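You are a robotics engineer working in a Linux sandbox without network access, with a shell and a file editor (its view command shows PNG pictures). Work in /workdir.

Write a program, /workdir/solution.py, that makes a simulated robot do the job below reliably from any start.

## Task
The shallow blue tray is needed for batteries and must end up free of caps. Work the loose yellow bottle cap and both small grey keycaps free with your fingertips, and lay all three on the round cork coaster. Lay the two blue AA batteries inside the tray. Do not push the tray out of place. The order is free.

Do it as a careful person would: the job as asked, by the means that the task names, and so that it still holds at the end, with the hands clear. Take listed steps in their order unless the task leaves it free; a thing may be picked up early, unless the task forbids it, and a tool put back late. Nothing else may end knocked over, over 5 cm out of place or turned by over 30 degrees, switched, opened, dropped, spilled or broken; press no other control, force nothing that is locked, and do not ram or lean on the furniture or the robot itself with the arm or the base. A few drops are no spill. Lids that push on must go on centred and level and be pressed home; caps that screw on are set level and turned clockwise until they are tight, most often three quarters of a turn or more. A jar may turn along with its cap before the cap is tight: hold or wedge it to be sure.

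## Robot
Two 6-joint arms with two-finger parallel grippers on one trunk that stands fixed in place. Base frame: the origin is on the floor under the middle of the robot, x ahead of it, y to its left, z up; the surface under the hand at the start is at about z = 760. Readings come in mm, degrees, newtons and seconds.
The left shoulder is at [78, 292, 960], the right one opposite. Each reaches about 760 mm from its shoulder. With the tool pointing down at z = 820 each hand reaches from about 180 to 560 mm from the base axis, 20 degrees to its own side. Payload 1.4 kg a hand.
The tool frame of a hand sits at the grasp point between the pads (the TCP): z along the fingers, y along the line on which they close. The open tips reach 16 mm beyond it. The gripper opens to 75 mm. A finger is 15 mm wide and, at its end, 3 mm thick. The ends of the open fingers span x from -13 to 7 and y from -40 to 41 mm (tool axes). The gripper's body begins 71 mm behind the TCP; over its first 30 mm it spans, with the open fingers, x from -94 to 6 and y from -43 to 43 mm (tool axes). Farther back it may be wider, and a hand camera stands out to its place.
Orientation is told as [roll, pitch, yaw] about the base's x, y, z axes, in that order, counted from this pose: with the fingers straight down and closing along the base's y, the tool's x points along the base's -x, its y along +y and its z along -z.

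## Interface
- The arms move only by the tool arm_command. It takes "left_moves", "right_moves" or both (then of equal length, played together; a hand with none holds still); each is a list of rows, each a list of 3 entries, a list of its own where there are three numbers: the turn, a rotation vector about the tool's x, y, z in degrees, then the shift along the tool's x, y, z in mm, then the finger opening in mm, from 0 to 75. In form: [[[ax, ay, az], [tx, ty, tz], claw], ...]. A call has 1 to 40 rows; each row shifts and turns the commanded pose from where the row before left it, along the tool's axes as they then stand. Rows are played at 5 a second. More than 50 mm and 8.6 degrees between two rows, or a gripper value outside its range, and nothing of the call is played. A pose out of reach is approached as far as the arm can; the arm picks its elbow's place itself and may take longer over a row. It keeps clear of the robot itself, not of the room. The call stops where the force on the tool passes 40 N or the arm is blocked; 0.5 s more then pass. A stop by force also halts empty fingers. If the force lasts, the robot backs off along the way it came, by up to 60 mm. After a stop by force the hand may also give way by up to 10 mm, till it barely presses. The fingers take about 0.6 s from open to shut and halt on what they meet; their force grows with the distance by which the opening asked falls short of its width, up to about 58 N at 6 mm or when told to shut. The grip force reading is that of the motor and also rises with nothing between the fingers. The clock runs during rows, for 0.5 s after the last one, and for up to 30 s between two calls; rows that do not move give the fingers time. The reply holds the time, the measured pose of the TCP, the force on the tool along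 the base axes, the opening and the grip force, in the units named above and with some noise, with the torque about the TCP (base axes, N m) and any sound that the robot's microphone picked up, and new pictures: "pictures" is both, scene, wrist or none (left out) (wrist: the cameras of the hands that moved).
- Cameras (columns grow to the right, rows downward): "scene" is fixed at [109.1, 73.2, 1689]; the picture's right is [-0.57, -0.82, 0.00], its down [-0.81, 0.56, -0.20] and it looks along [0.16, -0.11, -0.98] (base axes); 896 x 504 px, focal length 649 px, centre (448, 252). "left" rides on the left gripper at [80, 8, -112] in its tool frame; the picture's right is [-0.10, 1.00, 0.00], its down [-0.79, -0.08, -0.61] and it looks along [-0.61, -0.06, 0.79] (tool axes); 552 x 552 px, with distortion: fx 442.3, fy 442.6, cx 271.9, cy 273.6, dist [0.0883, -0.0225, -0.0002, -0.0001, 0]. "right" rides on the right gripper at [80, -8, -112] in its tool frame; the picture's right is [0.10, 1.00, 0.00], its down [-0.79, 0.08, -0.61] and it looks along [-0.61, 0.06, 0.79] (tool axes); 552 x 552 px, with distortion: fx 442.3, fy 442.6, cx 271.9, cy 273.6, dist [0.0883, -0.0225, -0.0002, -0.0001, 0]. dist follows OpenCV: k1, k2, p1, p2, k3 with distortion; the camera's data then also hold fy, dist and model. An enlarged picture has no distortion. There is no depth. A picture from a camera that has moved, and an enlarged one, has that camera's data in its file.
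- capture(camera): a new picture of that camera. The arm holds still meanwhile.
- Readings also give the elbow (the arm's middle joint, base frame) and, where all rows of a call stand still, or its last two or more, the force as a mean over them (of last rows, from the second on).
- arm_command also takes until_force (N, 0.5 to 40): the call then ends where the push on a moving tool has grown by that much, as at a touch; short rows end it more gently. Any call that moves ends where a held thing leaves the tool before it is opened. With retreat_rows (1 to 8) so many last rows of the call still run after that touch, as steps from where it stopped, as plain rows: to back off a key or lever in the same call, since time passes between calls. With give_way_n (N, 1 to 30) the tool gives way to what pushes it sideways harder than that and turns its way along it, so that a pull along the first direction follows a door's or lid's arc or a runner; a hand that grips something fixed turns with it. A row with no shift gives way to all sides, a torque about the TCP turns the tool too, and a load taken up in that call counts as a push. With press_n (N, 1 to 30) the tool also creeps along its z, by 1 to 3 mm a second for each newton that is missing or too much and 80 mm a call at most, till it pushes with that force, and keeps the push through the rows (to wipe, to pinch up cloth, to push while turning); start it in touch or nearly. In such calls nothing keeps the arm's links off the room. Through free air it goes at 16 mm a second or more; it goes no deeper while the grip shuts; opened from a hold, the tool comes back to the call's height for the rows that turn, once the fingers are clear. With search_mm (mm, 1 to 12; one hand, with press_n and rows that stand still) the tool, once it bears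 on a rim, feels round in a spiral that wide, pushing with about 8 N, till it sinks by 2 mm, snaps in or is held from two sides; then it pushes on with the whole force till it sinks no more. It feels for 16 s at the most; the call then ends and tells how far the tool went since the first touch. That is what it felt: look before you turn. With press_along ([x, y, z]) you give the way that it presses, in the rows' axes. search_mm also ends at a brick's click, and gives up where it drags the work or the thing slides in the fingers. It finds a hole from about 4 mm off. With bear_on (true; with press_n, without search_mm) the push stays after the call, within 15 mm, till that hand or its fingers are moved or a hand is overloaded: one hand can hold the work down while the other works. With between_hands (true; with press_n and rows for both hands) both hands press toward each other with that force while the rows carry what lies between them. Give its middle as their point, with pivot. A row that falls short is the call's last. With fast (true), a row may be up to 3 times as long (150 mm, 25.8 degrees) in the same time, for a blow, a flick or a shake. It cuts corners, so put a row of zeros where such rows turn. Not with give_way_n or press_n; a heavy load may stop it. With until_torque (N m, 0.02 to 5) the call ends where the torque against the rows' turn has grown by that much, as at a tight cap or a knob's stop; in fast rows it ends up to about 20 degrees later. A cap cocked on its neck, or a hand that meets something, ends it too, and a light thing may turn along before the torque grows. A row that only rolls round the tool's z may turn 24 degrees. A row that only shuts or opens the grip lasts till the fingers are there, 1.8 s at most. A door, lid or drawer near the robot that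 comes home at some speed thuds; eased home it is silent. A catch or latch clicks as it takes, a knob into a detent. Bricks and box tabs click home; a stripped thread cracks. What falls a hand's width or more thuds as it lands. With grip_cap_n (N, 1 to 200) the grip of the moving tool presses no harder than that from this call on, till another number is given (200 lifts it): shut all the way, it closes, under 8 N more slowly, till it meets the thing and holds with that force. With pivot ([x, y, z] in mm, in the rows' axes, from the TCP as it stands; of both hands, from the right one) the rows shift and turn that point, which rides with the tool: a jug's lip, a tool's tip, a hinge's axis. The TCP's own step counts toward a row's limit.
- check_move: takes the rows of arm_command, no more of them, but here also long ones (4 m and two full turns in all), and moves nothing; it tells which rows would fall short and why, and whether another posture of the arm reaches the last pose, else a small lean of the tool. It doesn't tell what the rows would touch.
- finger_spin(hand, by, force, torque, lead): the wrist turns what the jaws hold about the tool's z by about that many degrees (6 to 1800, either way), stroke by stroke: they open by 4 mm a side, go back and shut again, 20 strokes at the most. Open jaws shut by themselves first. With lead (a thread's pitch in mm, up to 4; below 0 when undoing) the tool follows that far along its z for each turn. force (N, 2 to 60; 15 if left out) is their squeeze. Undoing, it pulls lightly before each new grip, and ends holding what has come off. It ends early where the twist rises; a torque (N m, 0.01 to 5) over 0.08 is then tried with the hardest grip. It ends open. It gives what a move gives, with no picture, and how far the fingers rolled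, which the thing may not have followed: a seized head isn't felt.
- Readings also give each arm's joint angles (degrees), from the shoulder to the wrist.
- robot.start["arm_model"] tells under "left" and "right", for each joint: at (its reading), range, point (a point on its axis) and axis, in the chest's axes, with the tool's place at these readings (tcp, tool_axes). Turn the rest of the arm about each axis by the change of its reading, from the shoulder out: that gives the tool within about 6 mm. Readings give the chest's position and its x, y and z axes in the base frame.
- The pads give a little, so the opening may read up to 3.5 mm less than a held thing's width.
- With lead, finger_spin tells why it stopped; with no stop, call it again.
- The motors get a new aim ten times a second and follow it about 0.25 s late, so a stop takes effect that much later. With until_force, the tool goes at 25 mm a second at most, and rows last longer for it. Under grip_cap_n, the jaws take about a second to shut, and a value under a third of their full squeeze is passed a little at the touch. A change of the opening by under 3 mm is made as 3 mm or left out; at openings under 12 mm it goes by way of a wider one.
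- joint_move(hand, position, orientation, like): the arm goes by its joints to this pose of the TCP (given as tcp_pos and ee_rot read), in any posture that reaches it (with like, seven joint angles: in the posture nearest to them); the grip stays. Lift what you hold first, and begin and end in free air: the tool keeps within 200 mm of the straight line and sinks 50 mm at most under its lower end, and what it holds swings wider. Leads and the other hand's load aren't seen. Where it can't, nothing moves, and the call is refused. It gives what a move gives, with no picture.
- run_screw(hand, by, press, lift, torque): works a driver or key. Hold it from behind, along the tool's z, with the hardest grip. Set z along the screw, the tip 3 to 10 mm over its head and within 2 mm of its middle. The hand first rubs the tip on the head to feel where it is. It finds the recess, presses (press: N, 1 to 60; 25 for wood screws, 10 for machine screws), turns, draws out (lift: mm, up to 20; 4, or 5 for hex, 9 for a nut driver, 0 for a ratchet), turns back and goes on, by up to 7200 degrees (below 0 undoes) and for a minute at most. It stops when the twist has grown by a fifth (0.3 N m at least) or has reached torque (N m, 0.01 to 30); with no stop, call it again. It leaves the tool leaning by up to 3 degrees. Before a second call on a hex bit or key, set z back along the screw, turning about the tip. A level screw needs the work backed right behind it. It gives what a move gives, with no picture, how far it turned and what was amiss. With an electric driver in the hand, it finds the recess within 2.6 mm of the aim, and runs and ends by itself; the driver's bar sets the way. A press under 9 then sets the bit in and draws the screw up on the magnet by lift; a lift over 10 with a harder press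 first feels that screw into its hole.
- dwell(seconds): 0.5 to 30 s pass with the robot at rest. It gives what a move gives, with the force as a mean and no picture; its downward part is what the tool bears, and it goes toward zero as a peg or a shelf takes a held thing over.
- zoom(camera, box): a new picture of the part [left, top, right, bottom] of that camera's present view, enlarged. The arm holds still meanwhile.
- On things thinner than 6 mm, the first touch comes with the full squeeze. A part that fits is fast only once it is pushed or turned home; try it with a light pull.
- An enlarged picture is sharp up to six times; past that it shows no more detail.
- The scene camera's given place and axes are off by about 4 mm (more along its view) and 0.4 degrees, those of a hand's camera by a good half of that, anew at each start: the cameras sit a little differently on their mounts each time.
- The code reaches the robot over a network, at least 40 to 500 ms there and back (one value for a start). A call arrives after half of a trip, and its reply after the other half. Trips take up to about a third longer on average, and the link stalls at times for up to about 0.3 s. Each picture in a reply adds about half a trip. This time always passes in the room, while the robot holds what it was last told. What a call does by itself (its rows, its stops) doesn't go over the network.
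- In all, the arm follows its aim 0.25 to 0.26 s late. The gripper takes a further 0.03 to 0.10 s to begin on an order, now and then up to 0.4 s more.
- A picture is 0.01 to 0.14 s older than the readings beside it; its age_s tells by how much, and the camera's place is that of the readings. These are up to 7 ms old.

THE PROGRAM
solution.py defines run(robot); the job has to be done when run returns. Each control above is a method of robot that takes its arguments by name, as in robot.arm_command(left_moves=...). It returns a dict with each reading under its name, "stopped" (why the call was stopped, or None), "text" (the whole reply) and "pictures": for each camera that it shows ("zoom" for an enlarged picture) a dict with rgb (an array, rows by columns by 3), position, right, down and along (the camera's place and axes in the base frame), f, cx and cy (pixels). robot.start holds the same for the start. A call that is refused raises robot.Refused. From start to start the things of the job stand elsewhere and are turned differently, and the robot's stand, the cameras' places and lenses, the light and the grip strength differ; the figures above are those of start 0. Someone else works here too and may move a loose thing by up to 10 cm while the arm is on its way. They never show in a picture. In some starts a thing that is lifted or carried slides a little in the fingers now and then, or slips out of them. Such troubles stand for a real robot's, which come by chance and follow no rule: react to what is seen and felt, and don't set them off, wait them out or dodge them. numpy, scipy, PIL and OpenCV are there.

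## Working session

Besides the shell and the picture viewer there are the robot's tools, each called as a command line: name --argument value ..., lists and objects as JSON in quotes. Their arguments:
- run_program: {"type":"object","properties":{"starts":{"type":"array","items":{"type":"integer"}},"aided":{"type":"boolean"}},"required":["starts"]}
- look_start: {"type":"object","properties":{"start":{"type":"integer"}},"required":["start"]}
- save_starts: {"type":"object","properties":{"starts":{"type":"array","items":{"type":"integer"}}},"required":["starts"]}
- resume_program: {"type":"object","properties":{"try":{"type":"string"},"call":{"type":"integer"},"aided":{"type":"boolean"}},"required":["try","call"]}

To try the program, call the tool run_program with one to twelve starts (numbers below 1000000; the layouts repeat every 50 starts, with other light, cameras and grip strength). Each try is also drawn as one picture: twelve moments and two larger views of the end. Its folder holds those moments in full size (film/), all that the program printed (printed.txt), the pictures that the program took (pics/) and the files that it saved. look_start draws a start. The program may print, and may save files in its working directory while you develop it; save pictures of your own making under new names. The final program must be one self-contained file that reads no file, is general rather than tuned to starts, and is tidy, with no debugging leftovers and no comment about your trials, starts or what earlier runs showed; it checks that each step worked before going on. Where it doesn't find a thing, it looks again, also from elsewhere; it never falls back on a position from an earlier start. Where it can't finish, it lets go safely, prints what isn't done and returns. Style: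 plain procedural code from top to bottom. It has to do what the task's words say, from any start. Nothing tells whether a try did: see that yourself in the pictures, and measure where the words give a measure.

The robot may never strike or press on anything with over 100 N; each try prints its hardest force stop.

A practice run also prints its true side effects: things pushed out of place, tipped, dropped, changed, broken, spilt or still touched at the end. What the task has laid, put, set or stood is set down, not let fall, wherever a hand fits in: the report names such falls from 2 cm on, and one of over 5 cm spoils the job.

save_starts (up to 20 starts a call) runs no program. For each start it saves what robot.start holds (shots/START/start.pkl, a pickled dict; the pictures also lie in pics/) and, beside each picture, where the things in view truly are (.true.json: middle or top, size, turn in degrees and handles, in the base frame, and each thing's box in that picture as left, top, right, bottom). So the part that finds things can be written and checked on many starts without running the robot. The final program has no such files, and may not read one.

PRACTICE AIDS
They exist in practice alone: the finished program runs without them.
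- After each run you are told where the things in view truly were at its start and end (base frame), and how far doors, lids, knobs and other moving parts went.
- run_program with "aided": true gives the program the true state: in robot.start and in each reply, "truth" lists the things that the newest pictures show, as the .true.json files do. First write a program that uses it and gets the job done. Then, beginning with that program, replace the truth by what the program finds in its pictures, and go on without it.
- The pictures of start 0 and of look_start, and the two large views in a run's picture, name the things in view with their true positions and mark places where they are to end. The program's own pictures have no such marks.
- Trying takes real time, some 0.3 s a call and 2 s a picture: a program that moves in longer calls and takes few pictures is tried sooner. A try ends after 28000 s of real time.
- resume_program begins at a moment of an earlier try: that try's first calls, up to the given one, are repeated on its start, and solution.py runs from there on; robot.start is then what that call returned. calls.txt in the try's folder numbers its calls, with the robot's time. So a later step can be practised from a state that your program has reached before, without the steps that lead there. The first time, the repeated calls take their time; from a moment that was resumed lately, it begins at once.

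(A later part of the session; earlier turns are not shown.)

View /workdir/dev/v.png

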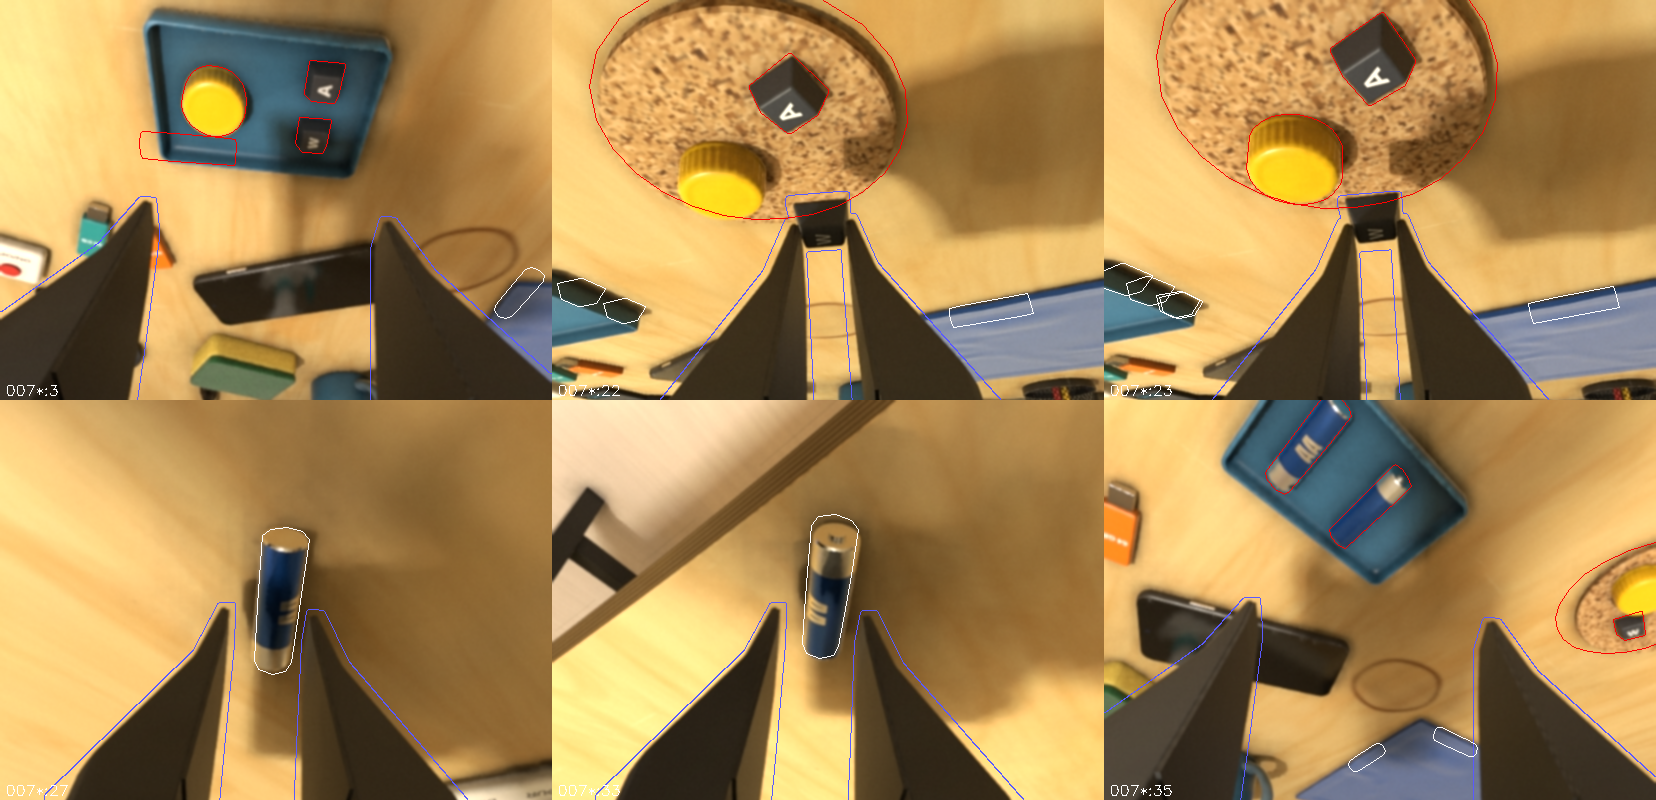

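```bash
cd /workdir && ls && wc -l src/*.py && cat src/a_geometry.py
```

```text
dev
pics
runs
shots
solution.py
src
start0
  198 src/a_geometry.py
  371 src/b_vision.py
   79 src/c_motion.py
  170 src/d_survey.py
  115 src/e_plan.py
  150 src/f_job.py
 1083 total
"""Moves the bottle cap and both keycaps from the blue tray to the cork coaster, then lays both batteries in the tray.

The scene camera tells roughly where things are, and the hand cameras place them exactly. The tray's rim serves as the
gauge for each arm's joint offsets, and the fingertips as the gauge for each hand camera's mount.
Units are mm, degrees and newtons. A thing's pose is (x, y, yaw) on the desk; a hand's pose is (position, tool axes).
"""
from functools import lru_cache
from itertools import product

import cv2
import numpy as np
from scipy.optimize import least_squares
from scipy.spatial.transform import Rotation

DESK = 760.0
FLOOR = {'desk': DESK, 'tray': DESK + 3.6, 'coaster': DESK + 6.0}
TRAY_WALL = 4.5
SLEEVE = 37.5
WOOD = np.array([215.0, 170.0, 100.0])

# Length, width, height and corner radius of each kind of thing, and how many of it there are.
SIZE = {'tray': (75.0, 110.0, 14.0, 6.0), 'coaster': (100.0, 100.0, 6.0, 50.0), 'cap': (31.5, 31.5, 13.0, 15.75),
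        'battery': (50.5, 14.4, 14.4, 1.0), 'keycap': (18.0, 18.0, 9.0, 1.0)}
COUNT = {'tray': 1, 'coaster': 1, 'cap': 1, 'battery': 2, 'keycap': 2}
GOAL = {'cap': 'coaster', 'keycap': 'coaster', 'battery': 'tray'}

# A finger's cross-sections from the tip up: z, front x, back x and thickness in the tool frame.
FINGER = np.array([[16.0, 6.0, -6.0, 2.8], [-11.7, 6.6, -27.8, 7.2], [-60.0, 7.5, -68.0, 26.5]])
GRIP_POINT = np.array([2.0, 0.0, 13.0])
GRIP_FORCE = 14.0
RELEASE_GAP = 3.5
AMPLE_ROOM = 7.0
HOVER = 20.0
CARRY = 26.0
LEANS = (5, 12, 19, 26, 33, 40)

FINGERS_DOWN = np.diag([-1.0, 1.0, -1.0])
JOINTS = [0, 1, 3, 4, 5, 6]
FRICTION_LAG = np.array([0.15, 0.68, 0.45, 0.33, 0.2, 0.22])
OFFSET_SPREAD = np.array([0.5, 1.0, 1.2, 1.2, 1.2, 3.0])
ELBOW_UP = np.array([0.0, 35.0, 90.0, 35.0, 90.0, 0.0])
JOINT_MARGIN = np.array([[10, 10], [10, 10], [22, 12], [12, 14], [25, 25], [10, 10]])


# ---------------------------------------------------------------- geometry

def rotation(vector):
    return cv2.Rodrigues(np.radians(np.array(vector, float)))[0]


def tool_axes(yaw, lean=0.0, roll=0.0):
    """Fingers down, with their tips leaning forward by lean and to the left by roll, all turned by yaw."""
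    return rotation([0, 0, yaw]) @ rotation([roll, 0, 0]) @ rotation([0, -lean, 0]) @ FINGERS_DOWN


def turn_between(axes, other):
    """The rotation vector, in the first axes, that leads to the other ones."""
    return Rotation.from_matrix(axes.T @ other).as_rotvec(degrees=True)


def raised(pose, height):
    return pose[0] + [0, 0, height], pose[1]


def apart(a, b):
    return float(np.hypot(a[0] - b[0], a[1] - b[1]))


def wrapped(angle, period=360.0):
    return (angle + period / 2) % period - period / 2


def to_world(pose, points, foot=0.0):
    return np.asarray(points, float) @ rotation([0, 0, pose[2]]).T + [pose[0], pose[1], foot]


def to_local(pose, points):
    return (np.asarray(points, float)[..., :2] - pose[:2]) @ rotation([0, 0, pose[2]])[:2, :2]


def box_distance(points, half, radius):
    """Signed distance of points from a rounded box about the origin; below zero inside."""
    beyond = np.abs(points) - (np.asarray(half) - radius)
    return np.linalg.norm(np.maximum(beyond, 0), axis=-1) + np.minimum(beyond.max(axis=-1), 0) - radius


def distance_from(thing, points):
    length, width, _, radius = SIZE[thing['kind']]
    return box_distance(to_local(thing['pose'], points), (length / 2, width / 2), radius)


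def contour(kind, z=0.0, inset=0.0):
    """A thing's outline at one height, in its own frame."""
    length, width, _, radius = SIZE[kind]
    angles = np.radians((np.linspace(0, 90, 7) + 90 * np.arange(4)[:, None]).ravel())
    corners = np.repeat([[1, 1], [-1, 1], [-1, -1], [1, -1]], 7, axis=0)
    radius = max(radius - inset, 1.0)
    points = corners * (np.array([length, width]) / 2 - inset - radius) + radius * np.c_[np.cos(angles), np.sin(angles)]
    return np.c_[points, np.full(len(points), z)]


def solid(kind):
    """Points whose convex hull is the thing."""
    if kind == 'battery':
        length, width = SIZE[kind][:2]
        return np.array([(x, width / 2 * np.cos(angle), width / 2 * (1 + np.sin(angle)))
                         for x in np.linspace(-length / 2, length / 2, 7) for angle in np.radians(range(0, 360, 45))])
    layers = {'tray': [(14, 1), (13.7, 0.3), (13, 0), (0, 0)], 'cap': [(13, 2.8), (12.2, 0.9), (10.2, 0), (0, 0)],
              'keycap': [(9, 2.7), (0, 0.3)]}
    return np.vstack([contour(kind, z, inset) for z, inset in layers[kind]])


def finger_points(opening, side, levels, across=2):
    """Points on the inner and outer face of one finger at the given tool z levels."""
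    points = []
    for z in levels:
        front, back, thickness = (np.interp(-z, -FINGER[:, 0], FINGER[:, k]) for k in (1, 2, 3))
        points += [(x, side * (opening / 2 + y), z) for x in np.linspace(front, back, across) for y in (0, thickness)]
    return np.array(points)


# ---------------------------------------------------------------- kinematics

def make_arm(start, name):
    model = start['arm_model'][name]
    part = {key: np.array(model[key], float)[JOINTS] for key in ('at', 'range', 'point', 'axis')}
    arm = {'name': name, 'zero': part['at'], 'range': part['range'], 'points': part['point'],
           'axes': part['axis'] / np.linalg.norm(part['axis'], axis=1, keepdims=True),
           'chest': np.array(start['chest position'], float), 'tcp': np.array(model['tcp'], float),
           'tool': Rotation.from_matrix(np.transpose(model['tool_axes'])).as_matrix(),
           'offsets': np.zeros(6), 'doubt': np.diag(OFFSET_SPREAD ** 2), 'mount': np.zeros(3), 'sag': np.zeros(6),
           'side': 1 if name == 'left' else -1, 'opening': 75.0, 'load': None, 'parked': False, 'gauged': False,
           'mount_gauged': False}
    take_readings(arm, start)
    arm['aim'] = arm['joints']
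    return arm


def take_readings(arm, reply):
    name = arm['name']
    axes = Rotation.from_euler('xyz', reply[name + '_ee_rot'], degrees=True).as_matrix() @ FINGERS_DOWN
    read = np.array(reply[name + '_tcp_pos'], float), axes
    arm['joints'] = inverse(arm, read, np.array(reply[name + '_joint angles'], float)[JOINTS])[0]
    arm['width'] = reply[name + '_width']
    arm['lift_force'] = reply[name + '_contact_force'][2]


def forward(arm, joints):
    """The TCP's position, the tool's axes, and the TCP's shift and turn for a degree of each joint."""
    turn, shift, axes, points = np.eye(3), arm['chest'], [], []
    for axis, point, angle in zip(arm['axes'], arm['points'], joints - arm['zero']):
        axes.append(turn @ axis)
        points.append(turn @ point + shift)
        step = rotation(axis * angle)
        shift = shift + turn @ (point - step @ point)
        turn = turn @ step
    position = turn @ arm['tcp'] + shift
    return position, turn @ arm['tool'], np.hstack([np.radians(np.cross(axes, position - points)), axes]).T


def inverse(arm, pose, joints):
    """Joint angles for a pose, and whether they reach it."""
    weight = np.array([1, 1, 1, 3.5, 3.5, 3.5])
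    for _ in range(30):
        position, axes, jacobian = forward(arm, joints)
        error = weight * np.r_[pose[0] - position, axes @ turn_between(axes, pose[1])]
        if np.linalg.norm(error) < 0.02:
            return joints, True
        jacobian = weight[:, None] * jacobian
        step = np.linalg.solve(jacobian.T @ jacobian + 0.01 * np.eye(6), jacobian.T @ error)
        joints = joints + step * min(1.0, 25 / np.abs(step).max())
    return joints, False


def hand_pose(arm):
    """Where the hand truly is: the readings, corrected by the joint offsets."""
    return forward(arm, arm['joints'] + arm['offsets'])[:2]




def bearing(arm, point):
    """The direction of a point from the arm's first axis."""
    way = np.asarray(point)[:2] - (arm['chest'] + arm['points'][0])[:2]
    return np.degrees(np.arctan2(way[1], way[0]))


def joints_for(arm, pose):
    """Elbow-up joint angles for a pose, and whether they reach it."""
    way = bearing(arm, pose[0])
    twist = wrapped(np.degrees(np.arctan2(-pose[1][0, 1], pose[1][1, 1])) - way)
    return inverse(arm, pose, ELBOW_UP + [-arm['side'] * way, 0, 0, 0, 0, arm['side'] * twist])


def reaches(arm, pose):
    joints, reached = joints_for(arm, pose)
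    spare = np.c_[joints - arm['range'][:, 0], arm['range'][:, 1] - joints]
    return reached and bool((spare > JOINT_MARGIN).all())
```

```bash
cd /workdir && cat src/b_vision.py
```

```text
# ---------------------------------------------------------------- cameras

def make_camera(picture):
    return {'position': np.array(picture['position'], float),
            'axes': np.array([picture['right'], picture['down'], picture['along']], float),
            'focal': np.array([picture['f'], picture.get('fy', picture['f'])]),
            'centre': np.array([picture['cx'], picture['cy']]), 'bend': picture.get('dist', (0.0, 0.0))[:2]}


def project(camera, points):
    seen = (points - camera['position']) @ camera['axes'].T
    flat = seen[..., :2] / np.maximum(seen[..., 2:], 1.0)
    square = np.minimum((flat ** 2).sum(axis=-1, keepdims=True), 1.5)
    return flat * (1 + camera['bend'][0] * square + camera['bend'][1] * square ** 2) * camera['focal'] + camera['centre']


def camera_on_tool(arm, picture):
    """A hand camera's place in its tool's frame."""
    position, axes, _ = forward(arm, arm['joints'])
    camera = make_camera(picture)
    return dict(camera, position=(camera['position'] - position) @ axes + arm['mount'], axes=camera['axes'] @ axes)


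def camera_in_world(arm, on_tool, offsets):
    position, axes, _ = forward(arm, arm['joints'] + offsets)
    return dict(on_tool, position=position + axes @ on_tool['position'], axes=on_tool['axes'] @ axes.T)


def sample(image, pixels, outside=np.nan):
    pixels = pixels.astype(np.float32)
    return cv2.remap(image, pixels[..., 0], pixels[..., 1], cv2.INTER_LINEAR, borderValue=(outside,) * 3)


def blur(image, sigma):
    return cv2.GaussianBlur(image.astype(np.float32), (0, 0), sigma)


def ramp(values, zero, one):
    return np.clip((values - zero) / (one - zero), 0, 1)


def blueness(rgb):
    return (rgb[..., 2] - rgb[..., 0]) / (rgb[..., 2] + rgb[..., 0] + 10)


def wood_colour(rgb):
    """The desk's colour where it is lit, by which a camera's pictures are balanced."""
    pixels = blur(rgb, 1.5).reshape(-1, 3)
    pixels = pixels[(blueness(pixels) < -0.23) & (pixels[:, 0] < 252) & (pixels[:, 1] > 0.65 * pixels[:, 0])]
    if len(pixels) < 1000:
        return WOOD
    return np.median(pixels[pixels[:, 1] >= np.median(pixels[:, 1])], axis=0)


def hand_mask(arm, on_tool, shape):
    """Where a hand hides the desk from its own camera."""
    parts = [finger_points(arm['width'], side, FINGER[k:k + 2, 0]) for side in (-1, 1) for k in (0, 1)]
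    if arm['load']:
        parts.append(arm['load']['hull'])
    mask = np.zeros(shape, np.uint8)
    for part in parts:
        cv2.fillConvexPoly(mask, cv2.convexHull(project(on_tool, part).round().astype(np.int32)), 1)
    mask[int(0.75 * shape[0]):] = 1
    return cv2.dilate(mask, np.ones((9, 9), np.uint8))


def arms_mask(arms, camera, shape):
    """Where the arms may hide the desk from the scene camera."""
    mask = np.zeros(shape, np.uint8)
    for arm in arms:
        position, axes = hand_pose(arm)
        for z in np.linspace(-220, -25, 8):
            centre = position + axes @ [-30, 0, z]
            depth = (centre - camera['position']) @ camera['axes'][2]
            if depth > 100:
                pixel = project(camera, centre).round().astype(int).tolist()
                cv2.circle(mask, pixel, int(65 * camera['focal'][0] / depth), 1, -1)
    return mask


def make_view(picture, camera, hidden, middle, span):
    """A colour-balanced picture of a part of the desk, with a map for each kind of thing of what looks like it."""
    sharp = blur(picture['rgb'] * (WOOD / wood_colour(picture['rgb'])), 0.8)
    rgb = blur(sharp, 0.8)
    blue = blueness(rgb)
    green_red = (rgb[..., 1] + 3) / (rgb[..., 0] + 3)
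    green_blue = (rgb[..., 1] + 3) / (rgb[..., 2] + 3)
    maps = {'tray': ramp(blue, -0.15, 0.05) * ramp(green_blue, 1.3, 1.12) * ramp(green_blue, 0.7, 0.82),
            'coaster': ramp(blue, -0.2, -0.28) * ramp(green_blue, 3.2, 2.6),
            'cap': ramp(green_blue, 2.0, 2.6) * ramp(green_red, 0.58, 0.66),
            'battery': ramp(blue, -0.03, 0.09) * ramp(green_blue, 0.92, 0.76),
            'keycap': ramp(blue, -0.3, -0.2) * ramp(blue, 0.1, 0.0) * ramp(rgb[..., 1], 150, 110)}
    maps['ground'] = np.maximum(maps['tray'], ramp(blue, -0.2, -0.28) * ramp(rgb[..., 1], 35, 60))
    return {'camera': camera, 'sharp': sharp, 'blue': blue, 'maps': maps, 'clear': (1 - hidden).astype(np.float32),
            'middle': middle, 'span': span}


def hand_view(arm, picture):
    on_tool = camera_on_tool(arm, picture)
    camera = camera_in_world(arm, on_tool, arm['offsets'])
    position, axes = hand_pose(arm)
    middle = position + axes[:, 2] * (DESK - position[2]) / axes[2, 2]
    span = 0.85 * np.linalg.norm(camera['position'] - middle)
    view = make_view(picture, camera, hand_mask(arm, on_tool, picture['rgb'].shape[:2]), middle[:2], (span, span))
    return dict(view, on_tool=on_tool)


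def scene_view(arms, picture):
    camera = make_camera(picture)
    return make_view(picture, camera, arms_mask(arms, camera, picture['rgb'].shape[:2]), (400, 0), (260, 440))


# ---------------------------------------------------------------- finding things

def disc(diameter):
    return cv2.getStructuringElement(cv2.MORPH_ELLIPSE, (int(diameter) | 1,) * 2)


def graininess(view, pixels, clear):
    """How speckled the desk is, as cork is and wood is not."""
    light = np.log(sample(view['sharp'], pixels, 100.0)[..., 1] + 10)
    grain = blur(np.abs(light - cv2.medianBlur(light, 5)), 1.5)
    warm = (sample(view['maps']['coaster'], pixels, 0.0) > 0.5) & clear
    calm = np.percentile(grain[warm], 25) if warm.any() else 1.0
    return ramp(grain, 1.5 * calm + 0.002, 2.5 * calm + 0.006)


def without_large_patches(likeness, width, area):
    """Drops from a map the patches that are too large to be the thing."""
    mask = cv2.morphologyEx((blur(likeness, 1.0) > 0.5).astype(np.uint8), cv2.MORPH_OPEN, disc(0.6 * width))
    _, labels, stats, _ = cv2.connectedComponentsWithStats(mask)
    large = (stats[labels, cv2.CC_STAT_AREA] > 4 * area) & (labels > 0)
    return likeness * (cv2.dilate(large.astype(np.uint8), disc(0.6 * width)) == 0)


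def seen_share(view, thing):
    """How much of a thing's place shows in a view."""
    rim = contour(thing['kind'], 8.0, -1.0)
    points = to_world(thing['pose'], np.vstack([rim, (rim + np.roll(rim, 1, axis=0)) * [0.35, 0.35, 0.5]]), DESK)
    return float(sample(view['clear'], project(view['camera'], points)[None], 0.0).mean())


def spot(view, kind):
    """Rough poses of things of one kind, by matching their footprint on a plan of the desk."""
    cell = 1.25
    xs, ys = (np.arange(middle - half, middle + half, cell) for middle, half in zip(view['middle'], view['span']))
    grid = np.stack(np.meshgrid(xs, ys, [DESK + 8], indexing='ij'), axis=-1)[:, :, 0]
    pixels = project(view['camera'], grid)
    clear = sample(view['clear'], pixels, 0.0) > 0.99
    ground = sample(view['maps']['ground'], pixels, 0.0) * clear
    length, width, _, radius = SIZE[kind]
    length = SLEEVE if kind == 'battery' else length
    likeness = sample(view['maps'][kind], pixels, 0.0) * clear
    if kind == 'coaster':
        likeness = likeness * graininess(view, pixels, clear)
    if kind in ('battery', 'keycap'):
        likeness = cv2.morphologyEx(likeness, cv2.MORPH_CLOSE, disc(7 / cell))
    likeness = without_large_patches(likeness, min(width, 30) / cell, length * width / cell ** 2)
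    likeness = np.where(clear, likeness, 0.2).astype(np.float32)

    def zones(pose, points):
        edge = box_distance(to_local(pose, points), (length / 2, width / 2), radius)
        return edge < 0, (edge > 2) & (edge < 8)

    extent = int(0.7 * max(length, width) / cell) + 6
    steps = np.arange(-extent, extent + 1) * cell
    patch = np.stack(np.meshgrid(steps, steps, indexing='ij'), axis=-1)
    yaws = {'tray': np.arange(-90, 90, 6), 'battery': np.arange(-90, 90, 12)}.get(kind, [0])
    matches = []
    for yaw in yaws:
        inside, around = zones(np.array([0, 0, yaw]), patch)
        matches.append(cv2.filter2D(likeness, -1, inside / inside.sum() - around / around.sum()))
    match, best_yaw = np.max(matches, axis=0), np.argmax(matches, axis=0)
    found = []
    while len(found) < COUNT[kind] + 3 and match.max() > 0.25:
        peak = np.unravel_index(match.argmax(), match.shape)
        thing = {'kind': kind, 'pose': np.r_[grid[peak][:2], yaws[best_yaw[peak]]]}
        inside, around = zones(thing['pose'], grid)
        score = likeness[inside & clear].sum() / ((inside & clear).sum() + 1) - likeness[around].mean()
        edge = distance_from(thing, grid)
        alone = ground[(edge > 5) & (edge < 10)].mean()
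        found.append(dict(thing, score=float(score), alone=float(alone), seen=seen_share(view, thing)))
        match[edge < 0.35 * width] = 0
    return found


def silhouette(camera, points):
    """Samples of a convex body's outline: its points in space, and the outward directions in the picture."""
    pixels = project(camera, points)
    hull = cv2.convexHull(pixels.astype(np.float32), returnPoints=False)[:, 0]
    samples, normals = [], []
    for a, b in zip(hull, np.roll(hull, -1)):
        run = pixels[b] - pixels[a]
        length = np.linalg.norm(run)
        normal = np.array([run[1], -run[0]]) / (length + 1e-9)
        normal *= np.sign(normal @ (pixels[a] - pixels.mean(axis=0)))
        count = int(length / 3 + 0.6)
        for share in (np.arange(count) + 0.5) / max(count, 1):
            samples.append(points[a] + share * (points[b] - points[a]))
            normals.append(normal)
    return np.reshape(samples, (-1, 3)), np.reshape(normals, (-1, 2))


def trace_edges(view, likeness, pixels, normals, reach):
    """The edge along each normal, where the likeness drops: its pixel, and whether there is one."""
    def along(image, shifts):
        return sample(image, pixels[:, None] + normals[:, None] * shifts[..., None])

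    shifts = np.arange(-reach - 2.5, reach + 2.6, 0.5)
    profile = along(likeness, shifts)
    drop = np.nan_to_num(profile[:, :-10] - profile[:, 10:]) * (1 - 0.3 * (shifts[5:-5] / reach) ** 2)
    rough = shifts[5:-5][drop.argmax(axis=1)]
    near = np.arange(-3, 3.1, 0.25)
    colours = np.nan_to_num(along(view['sharp'], rough[:, None] + near))
    change = colours[:, -1] - colours[:, 0]
    change -= 0.75 * change.mean(axis=1, keepdims=True)
    slope = np.diff((colours * change[:, None]).sum(axis=2), axis=1)
    slope = np.maximum(slope - 0.5 * slope.max(axis=1, keepdims=True), 0)
    exact = rough + slope @ (near[1:] - 0.125) / (slope.sum(axis=1) + 1e-9)
    return pixels + normals * exact[:, None], drop.max(axis=1) > 0.3


def fit_outline(view, likeness, camera, outline, guess, spread, reaches):
    """Fits a model to the edges in a picture.

    camera(values) is the camera in the model's frame, and outline(values) gives samples of the model and their normals.
    The values are held to the guess by the matrix spread. Gives the values, their covariance, and the number of samples
    that lie on an edge with their share of those in view.
    """
    values, doubt, hits, share = guess, spread @ spread.T, 0, 0.0
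    for reach in reaches:
        samples, normals = outline(values)
        if len(samples) < 8:
            return guess, doubt, 0, 0.0
        pixels = project(camera(values), samples)
        in_view = np.isfinite(sample(likeness, pixels[None])[0])
        edges, traced = trace_edges(view, likeness, pixels, normals, reach)
        if traced.sum() < 8:
            return guess, doubt, 0, 0.0
        samples, normals, edges = samples[traced], normals[traced], edges[traced]

        def misfit(scaled):
            miss = ((project(camera(guess + spread @ scaled), samples) - edges) * normals).sum(axis=1) / (reach / 5)
            return np.r_[np.sign(miss) * np.sqrt(np.log1p(miss ** 2)), scaled]

        fit = least_squares(misfit, np.linalg.solve(spread, values - guess), method='lm', max_nfev=300)
        values = guess + spread @ fit.x
        doubt = spread @ np.linalg.inv(fit.jac.T @ fit.jac) @ spread.T
        hits = int((np.abs(fit.fun[:len(samples)]) < 1.3).sum())
        share = hits / max(in_view.sum(), 1)
    return values, doubt, hits, share


def visible(view, likeness):
    return np.where(view['clear'] > 0, likeness, np.nan).astype(np.float32)


def shifted(camera, pose, foot):
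    """The camera as it stands in a thing's own frame."""
    turn = rotation([0, 0, pose[2]])
    return dict(camera, position=(camera['position'] - [pose[0], pose[1], foot]) @ turn, axes=camera['axes'] @ turn)


def gauge_mount(arm, view):
    """Finds by the fingertips how the hand camera sits on its mount."""
    likeness = 2 * (view['blue'] - np.log(view['sharp'][..., 1] + 5))
    likeness[view['blue'] > 0.03] = np.nan

    def camera(shift):
        return dict(view['on_tool'], position=view['on_tool']['position'] + shift)

    def outline(shift):
        parts = [silhouette(camera(shift), finger_points(arm['width'], side, FINGER[:2, 0])) for side in (-1, 1)]
        samples, normals = (np.vstack(part) for part in zip(*parts))
        return samples[samples[:, 2] > 0], normals[samples[:, 2] > 0]

    shift, _, hits, share = fit_outline(view, likeness, camera, outline, np.zeros(3), 3.0 * np.eye(3), (16, 8, 4))
    if hits > 50 and share > 0.8:
        arm['mount'] = arm['mount'] + shift
        arm['mount_gauged'] = True


def gauge_on_tray(arm, view, tray, yaw_spread):
    """Fits the tray's rim, and with it the arm's joint offsets. The walls mirror the desk, so their foot is left out."""
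    def camera(values):
        return shifted(camera_in_world(arm, view['on_tool'], values[3:]), values[:3], DESK)

    def outline(values):
        samples, normals = silhouette(camera(values), solid('tray'))
        return samples[samples[:, 2] > 9], normals[samples[:, 2] > 9]

    spread = np.diag([15.0, 15.0, yaw_spread, 0, 0, 0, 0, 0, 0])
    spread[3:, 3:] = np.linalg.cholesky(arm['doubt'] + 0.07 ** 2 * np.eye(6))
    values, doubt, hits, share = fit_outline(view, visible(view, ramp(view['blue'], -0.15, 0.05)), camera, outline,
                                             np.r_[tray['pose'], arm['offsets']], spread, (24, 12, 5, 3))
    tray['fit'] = hits, share
    if hits < 45 or share < 0.7:
        return False
    tray['pose'], arm['offsets'], arm['doubt'] = values[:3], values[3:], doubt[3:, 3:]
    view['camera'] = camera_in_world(arm, view['on_tool'], arm['offsets'])
    return True


def fit_cap(view, thing):
    """Fits the outline of the bottle cap or a keycap, and gives the share of it that shows."""
    kind = thing['kind']
    likeness = view['maps'][kind]
    if kind == 'keycap':
        likeness = likeness - 0.8 * np.log(view['sharp'].max(axis=2) + 5)
    elif thing['rests_on'] == 'tray':
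        likeness = ramp(view['blue'], 0.1, -0.3)

    def camera(pose):
        return shifted(view['camera'], pose, FLOOR[thing['rests_on']])

    def outline(pose):
        return silhouette(camera(pose), solid(kind))

    fits = [fit_outline(view, visible(view, likeness), camera, outline, np.r_[thing['pose'][:2], yaw],
                        np.diag([5.0, 5.0, 25.0 if kind == 'keycap' else 0.1]), (9, 5, 4))
            for yaw in ((0, 30, 60) if kind == 'keycap' else (0,))]
    thing['pose'], _, _, share = max(fits, key=lambda fit: fit[2])
    return share


def sleeve_frame(camera):
    """For a camera in a battery's frame: the ways from the axis toward the camera and square to that."""
    toward = camera['position'] * [0, 1, 1]
    toward /= np.linalg.norm(toward)
    return toward, np.cross(toward, [1, 0, 0])


def battery_middle(view, camera, on_tray):
    """How far along its axis a battery's middle lies, from its blue sleeve and the silver band at one end of that."""
    toward, across = sleeve_frame(camera)
    along = np.arange(-50, 50.1, 0.5)
    angles = np.radians(np.linspace(-40, 40, 9))[:, None, None]
    surface = along[:, None] * [1, 0, 0] + SIZE['battery'][1] / 2 * (np.cos(angles) * toward + np.sin(angles) * across)
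    pixels = project(camera, surface)
    sleeve = np.percentile(sample(view['maps']['battery'], pixels, 0.0), 70, axis=0)
    offset = np.abs(along[:, None] - along) - SLEEVE / 2
    match = ((offset < 0) * 1.0 - ((offset > 0) & (offset < 6))) @ sleeve
    middle = along[np.argmax(np.where(np.abs(along) < 19, match, -np.inf))]
    blue = np.median(sample(view['blue'], pixels, 0.1 if on_tray else -0.4), axis=0)
    ends = [np.median(blue[np.abs(along - middle - side * (SLEEVE / 2 + 6)) < 4]) for side in (-1, 1)]
    band = 1 if (ends[1] < ends[0]) == on_tray else -1
    return middle + band * 5.8


def fit_battery(view, thing):
    """Fits the flanks of a battery's sleeve, then finds its middle. Gives the share of the flanks that shows."""
    radius = SIZE['battery'][1] / 2

    def camera(pose):
        return shifted(view['camera'], pose, FLOOR[thing['rests_on']] + radius)

    def outline(pose):
        across = sleeve_frame(camera(pose))[1]
        sides = np.repeat([-1, 1], 21)[:, None]
        samples = np.tile(np.linspace(-15, 15, 21), 2)[:, None] * [1, 0, 0] + sides * radius * across
        run = project(camera(pose), samples + [1, 0, 0]) - project(camera(pose), samples)
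        normals = run[:, ::-1] * [1, -1] / np.linalg.norm(run, axis=1, keepdims=True)
        outward = project(camera(pose), samples + sides * across) - project(camera(pose), samples)
        return samples, normals * np.sign((normals * outward).sum(axis=1, keepdims=True))

    on_tray = thing['rests_on'] == 'tray'
    likeness = view['maps']['battery'] if on_tray else ramp(view['blue'], -0.3, -0.05)
    pose, _, _, share = fit_outline(view, visible(view, likeness), camera, outline, thing['pose'],
                                    np.diag([3.0, 3.0, 15.0]), (12, 8, 7))
    thing['pose'] = np.r_[to_world(pose, [battery_middle(view, camera(pose), on_tray), 0, 0])[:2], pose[2]]
    return share
```

```bash
cd /workdir && cat src/c_motion.py src/d_survey.py
```

```text
# ---------------------------------------------------------------- moving

def rows_to(arm, aim, pace):
    """Rows along a straight line from the arm's present aim to a new one. The tool turns as the joints would turn it."""
    def turns(count):
        axes = [forward(arm, joints)[1] for joints in np.linspace(arm['aim'], aim, count + 1)]
        return [(before, turn_between(before, after)) for before, after in zip(axes, axes[1:])]

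    way = forward(arm, aim)[0] - forward(arm, arm['aim'])[0]
    turn = 10 * max(np.linalg.norm(vector) for _, vector in turns(10))
    count = int(min(max(np.linalg.norm(way) / pace, turn / 7) + 1, 38))
    return [[vector.tolist(), (way @ axes / count).tolist(), arm['opening']] for axes, vector in turns(count)]


def still_rows(arm, count):
    return [[[0.0, 0.0, 0.0], [0.0, 0.0, 0.0], arm['opening']]] * count


def play(robot, arm, rows, **options):
    """Plays rows and tells whether they ran to their end. If not, the robot aims anew at where the hand is."""
    reply = robot.arm_command(**{arm['name'] + '_moves': rows}, **options)
    take_readings(arm, reply)
    arm['picture'] = reply['pictures'].get(arm['name'])
    arm['parked'] = False
    if reply['stopped'] or 'out of reach' in reply['text']:
        arm['aim'] = arm['joints']
        return False
    return True


def move(robot, arm, pose, pace=45.0, **options):
    """Takes the hand to a pose. Each joint is aimed past its goal by as much as friction and sag hold it back."""
    wanted = joints_for(arm, pose)[0] - arm['offsets']
    change = wanted - arm['joints']
    aim = np.where(np.abs(change) > 0.08, wanted + np.sign(change) * FRICTION_LAG + arm['sag'], arm['aim'])
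    rows = rows_to(arm, aim, pace) + still_rows(arm, 1)
    arm['aim'] = aim
    arrived = play(robot, arm, rows, **options)
    if arrived and pace > 10:
        arm['sag'] = arm['sag'] + 0.35 * np.clip(wanted - arm['joints'], -0.6, 0.6) * (np.abs(change) > 1.5)
    return arrived


def set_fingers(robot, arm, opening):
    arm['opening'] = float(opening)
    play(robot, arm, still_rows(arm, 6), grip_cap_n=GRIP_FORCE)


def lower(robot, arm, pose):
    """Goes straight down to a pose in steps, till it is there or bears on something. Gives the height left over."""
    for height in (12.0, 5.0, 0.0):
        arrived = move(robot, arm, raised(pose, height), pace=6.0)
        left_over = hand_pose(arm)[0][2] - pose[0][2]
        if not arrived or left_over > height + 3.5:
            break
    return left_over


def rise(robot, arm, height):
    """Goes straight up till the fingertips are that high over the desk."""
    pose = hand_pose(arm)
    missing = DESK + height - tip_height(pose, arm['width'])
    if missing > 5:
        move(robot, arm, raised(pose, missing), pace=10.0)


def park(robot, arm):
    if not arm['parked']:
        rise(robot, arm, 40.0)
        arm['opening'] = 75.0
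        arm['parked'] = move(robot, arm, (np.array([230.0, 310.0 * arm['side'], 980.0]), tool_axes(0.0)))


def make_way(robot, world, arm):
    for other in world['arms']:
        if other is not arm and not other['load']:
            park(robot, other)


# ---------------------------------------------------------------- keeping track of things

def known(world, kind):
    return [thing for thing in world['things'] if thing['kind'] == kind]


def missing(world, kind):
    held = [arm for arm in world['arms'] if arm['load'] and arm['load']['kind'] == kind]
    return COUNT[kind] - len(known(world, kind)) - len(held)


def is_known(world, thing):
    return any(other is thing for other in world['things'])


def forget(world, thing):
    world['things'] = [other for other in world['things'] if other is not thing]
    world['last_place'][thing['kind']] = thing['pose'][:2]


def support_at(world, pose):
    for thing in known(world, 'tray') + known(world, 'coaster'):
        if distance_from(thing, pose[:2]) < 0:
            return thing['kind']
    return 'desk'


def is_home(world, thing):
    """Whether a thing lies wholly on the coaster or inside the tray, as the job asks."""
    rim = to_world(thing['pose'], contour(thing['kind']))
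    return any(distance_from(goal, rim).max() < 0 for goal in known(world, GOAL[thing['kind']]))


def track_tray(world, arm, view):
    """Gauges the arm on the tray if that is in view, and tells whether it was."""
    for tray in known(world, 'tray'):
        seen = seen_share(view, tray)
        if seen > 0.3 and gauge_on_tray(arm, view, tray, 1.0 if arm['gauged'] else 8.0):
            return True
        if seen < 0.6:
            return False
    for tray in spot(view, 'tray'):
        if tray['seen'] > 0.7 and tray['score'] > 0.4 and tray['alone'] > 0.5 and gauge_on_tray(arm, view, tray, 8.0):
            world['things'] = [thing for thing in world['things'] if thing['kind'] != 'tray'] + [tray]
            return True
    for tray in known(world, 'tray'):
        if seen_share(view, tray) > 0.9:
            forget(world, tray)
    return False


def measure(world, view, kind):
    """The things of one kind in a view, each with its exact pose and a quality from 0 to 1."""
    found = []
    for thing in spot(view, kind):
        if thing['seen'] < (0.4 if kind == 'coaster' else 0.85):
            continue
        if kind == 'coaster':
            thing['quality'] = thing['score'] + 0.1
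        else:
            thing['rests_on'] = support_at(world, thing['pose'])
            share = fit_battery(view, thing) if kind == 'battery' else fit_cap(view, thing)
            thing['quality'] = 0.3 * thing['score'] + 0.7 * share
        if thing['quality'] > 0.4:
            found.append(thing)
    return sorted(found, key=lambda thing: -thing['quality'])


def is_new(world, thing):
    """Whether a find is sure enough, and is neither part of a known thing nor something refuted before."""
    others = [other for other in world['things'] if other['kind'] in GOAL or other['kind'] == thing['kind']]
    overlaps = any(distance_from(other, thing['pose'][:2]) < 4 for other in others)
    refuted = sum(other['kind'] == thing['kind'] and apart(other['pose'], thing['pose']) < 12 for other in world['refuted'])
    sure = thing['quality'] > 0.6 + 0.1 * refuted
    return sure and (thing['kind'] == 'coaster' or thing['alone'] > 0.5 and not overlaps)


def track(world, view, kind):
    """Updates the known things of a kind from a view, forgets those that are gone and adds those that were missing."""
    found = measure(world, view, kind)
    for thing in known(world, kind):
        near = [other for other in found if apart(other['pose'], thing['pose']) < 0.3 * SIZE[kind][0] + 7]
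        if near:
            thing.update(near[0], checked=True)
        elif seen_share(view, thing) > (0.6 if kind == 'coaster' else 0.97):
            forget(world, thing)
            world['refuted'].append(thing)
    last_place = world['last_place'].get(kind, view['middle'])
    for thing in sorted(found, key=lambda thing: apart(thing['pose'], last_place) / 600 - thing['quality']):
        if missing(world, kind) and is_new(world, thing):
            world['things'].append(dict(thing, checked=True))


def look(robot, world, arm, pose, pace=45.0):
    """Takes the hand to a pose and learns what its camera shows from there. Tells whether the tray was gauged."""
    move(robot, arm, pose, pace)
    play(robot, arm, still_rows(arm, 1), pictures='wrist')
    if not arm['mount_gauged'] and not arm['load']:
        gauge_mount(arm, hand_view(arm, arm['picture']))
    view = hand_view(arm, arm['picture'])
    gauged = track_tray(world, arm, view)
    if arm['gauged']:
        for kind in ('coaster', 'battery', 'cap', 'keycap'):
            track(world, view, kind)
    return gauged


def viewpoint(arm, point, distance, twist=0.0, least_lean=0.0):
    """A pose that points the fingers at a place on the desk from some distance, or None if there is none."""
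    for lean in np.arange(least_lean, 51.0, 5.0):
        axes = tool_axes(bearing(arm, point) + twist, lean)
        pose = np.array([point[0], point[1], DESK + 8]) - axes @ (GRIP_POINT + [0, 0, distance]), axes
        if reaches(arm, pose):
            return pose
    return None


def look_at(robot, world, arm, point, distance=130.0, twist=0.0, least_lean=0.0):
    pose = viewpoint(arm, point, distance, twist, least_lean)
    if pose is None:
        return False
    make_way(robot, world, arm)
    rise(robot, arm, 35.0)
    if not arm['load']:
        arm['opening'] = 75.0
    return look(robot, world, arm, pose)


def nearer_arm(world, point):
    return world['arms'][0 if point[1] > 0 else 1]


def leads(robot, world, kind):
    """Places where the scene camera shows something like the thing, the likeliest first."""
    view = scene_view(world['arms'], robot.capture(camera='scene')['pictures']['scene'])
    found = [thing for thing in spot(view, kind) if thing['score'] > 0.25 and thing['alone'] > 0.5]
    return [thing['pose'][:2] for thing in sorted(found, key=lambda thing: -thing['score'] * thing['alone'])]


def search(robot, world, kind, only=None):
    """Looks for missing things of a kind where one last was, where the scene camera suggests, then all over the desk."""
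    def look_through(points, distance):
        for point in points:
            if missing(world, kind) and all(apart(point, thing['pose']) > 20 for thing in known(world, kind)):
                look_at(robot, world, only or nearer_arm(world, point), point, distance)

    last_place = world['last_place'].get(kind)
    if last_place is not None:
        look_through([last_place], 170.0)
    if missing(world, kind):
        for arm in world['arms']:
            if not arm['load']:
                park(robot, arm)
        look_through(leads(robot, world, kind), 150.0)
    sweep = [(x, y) for y in (-330, -110, 110, 330) for x in (220, 320, 420, 520, 620)]
    centre = (400, -200 if kind == 'battery' else 100) if last_place is None else last_place
    look_through(sorted(sweep, key=lambda point: apart(point, centre)), 190.0)
    return not missing(world, kind)


def gauge(robot, world, arm):
    """Looks at the tray from three sides, which tells the arm's joint offsets."""
    views = 0
    for twist, least_lean, distance in ((0, 0, 150), (35, 25, 110), (-35, 15, 110), (0, 30, 130), (15, 5, 130)):
        if views < 3 and (known(world, 'tray') or search(robot, world, 'tray')):
            views += look_at(robot, world, arm, known(world, 'tray')[0]['pose'], distance, twist, least_lean)
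            arm['gauged'] = views > 0
    return arm['gauged']
```

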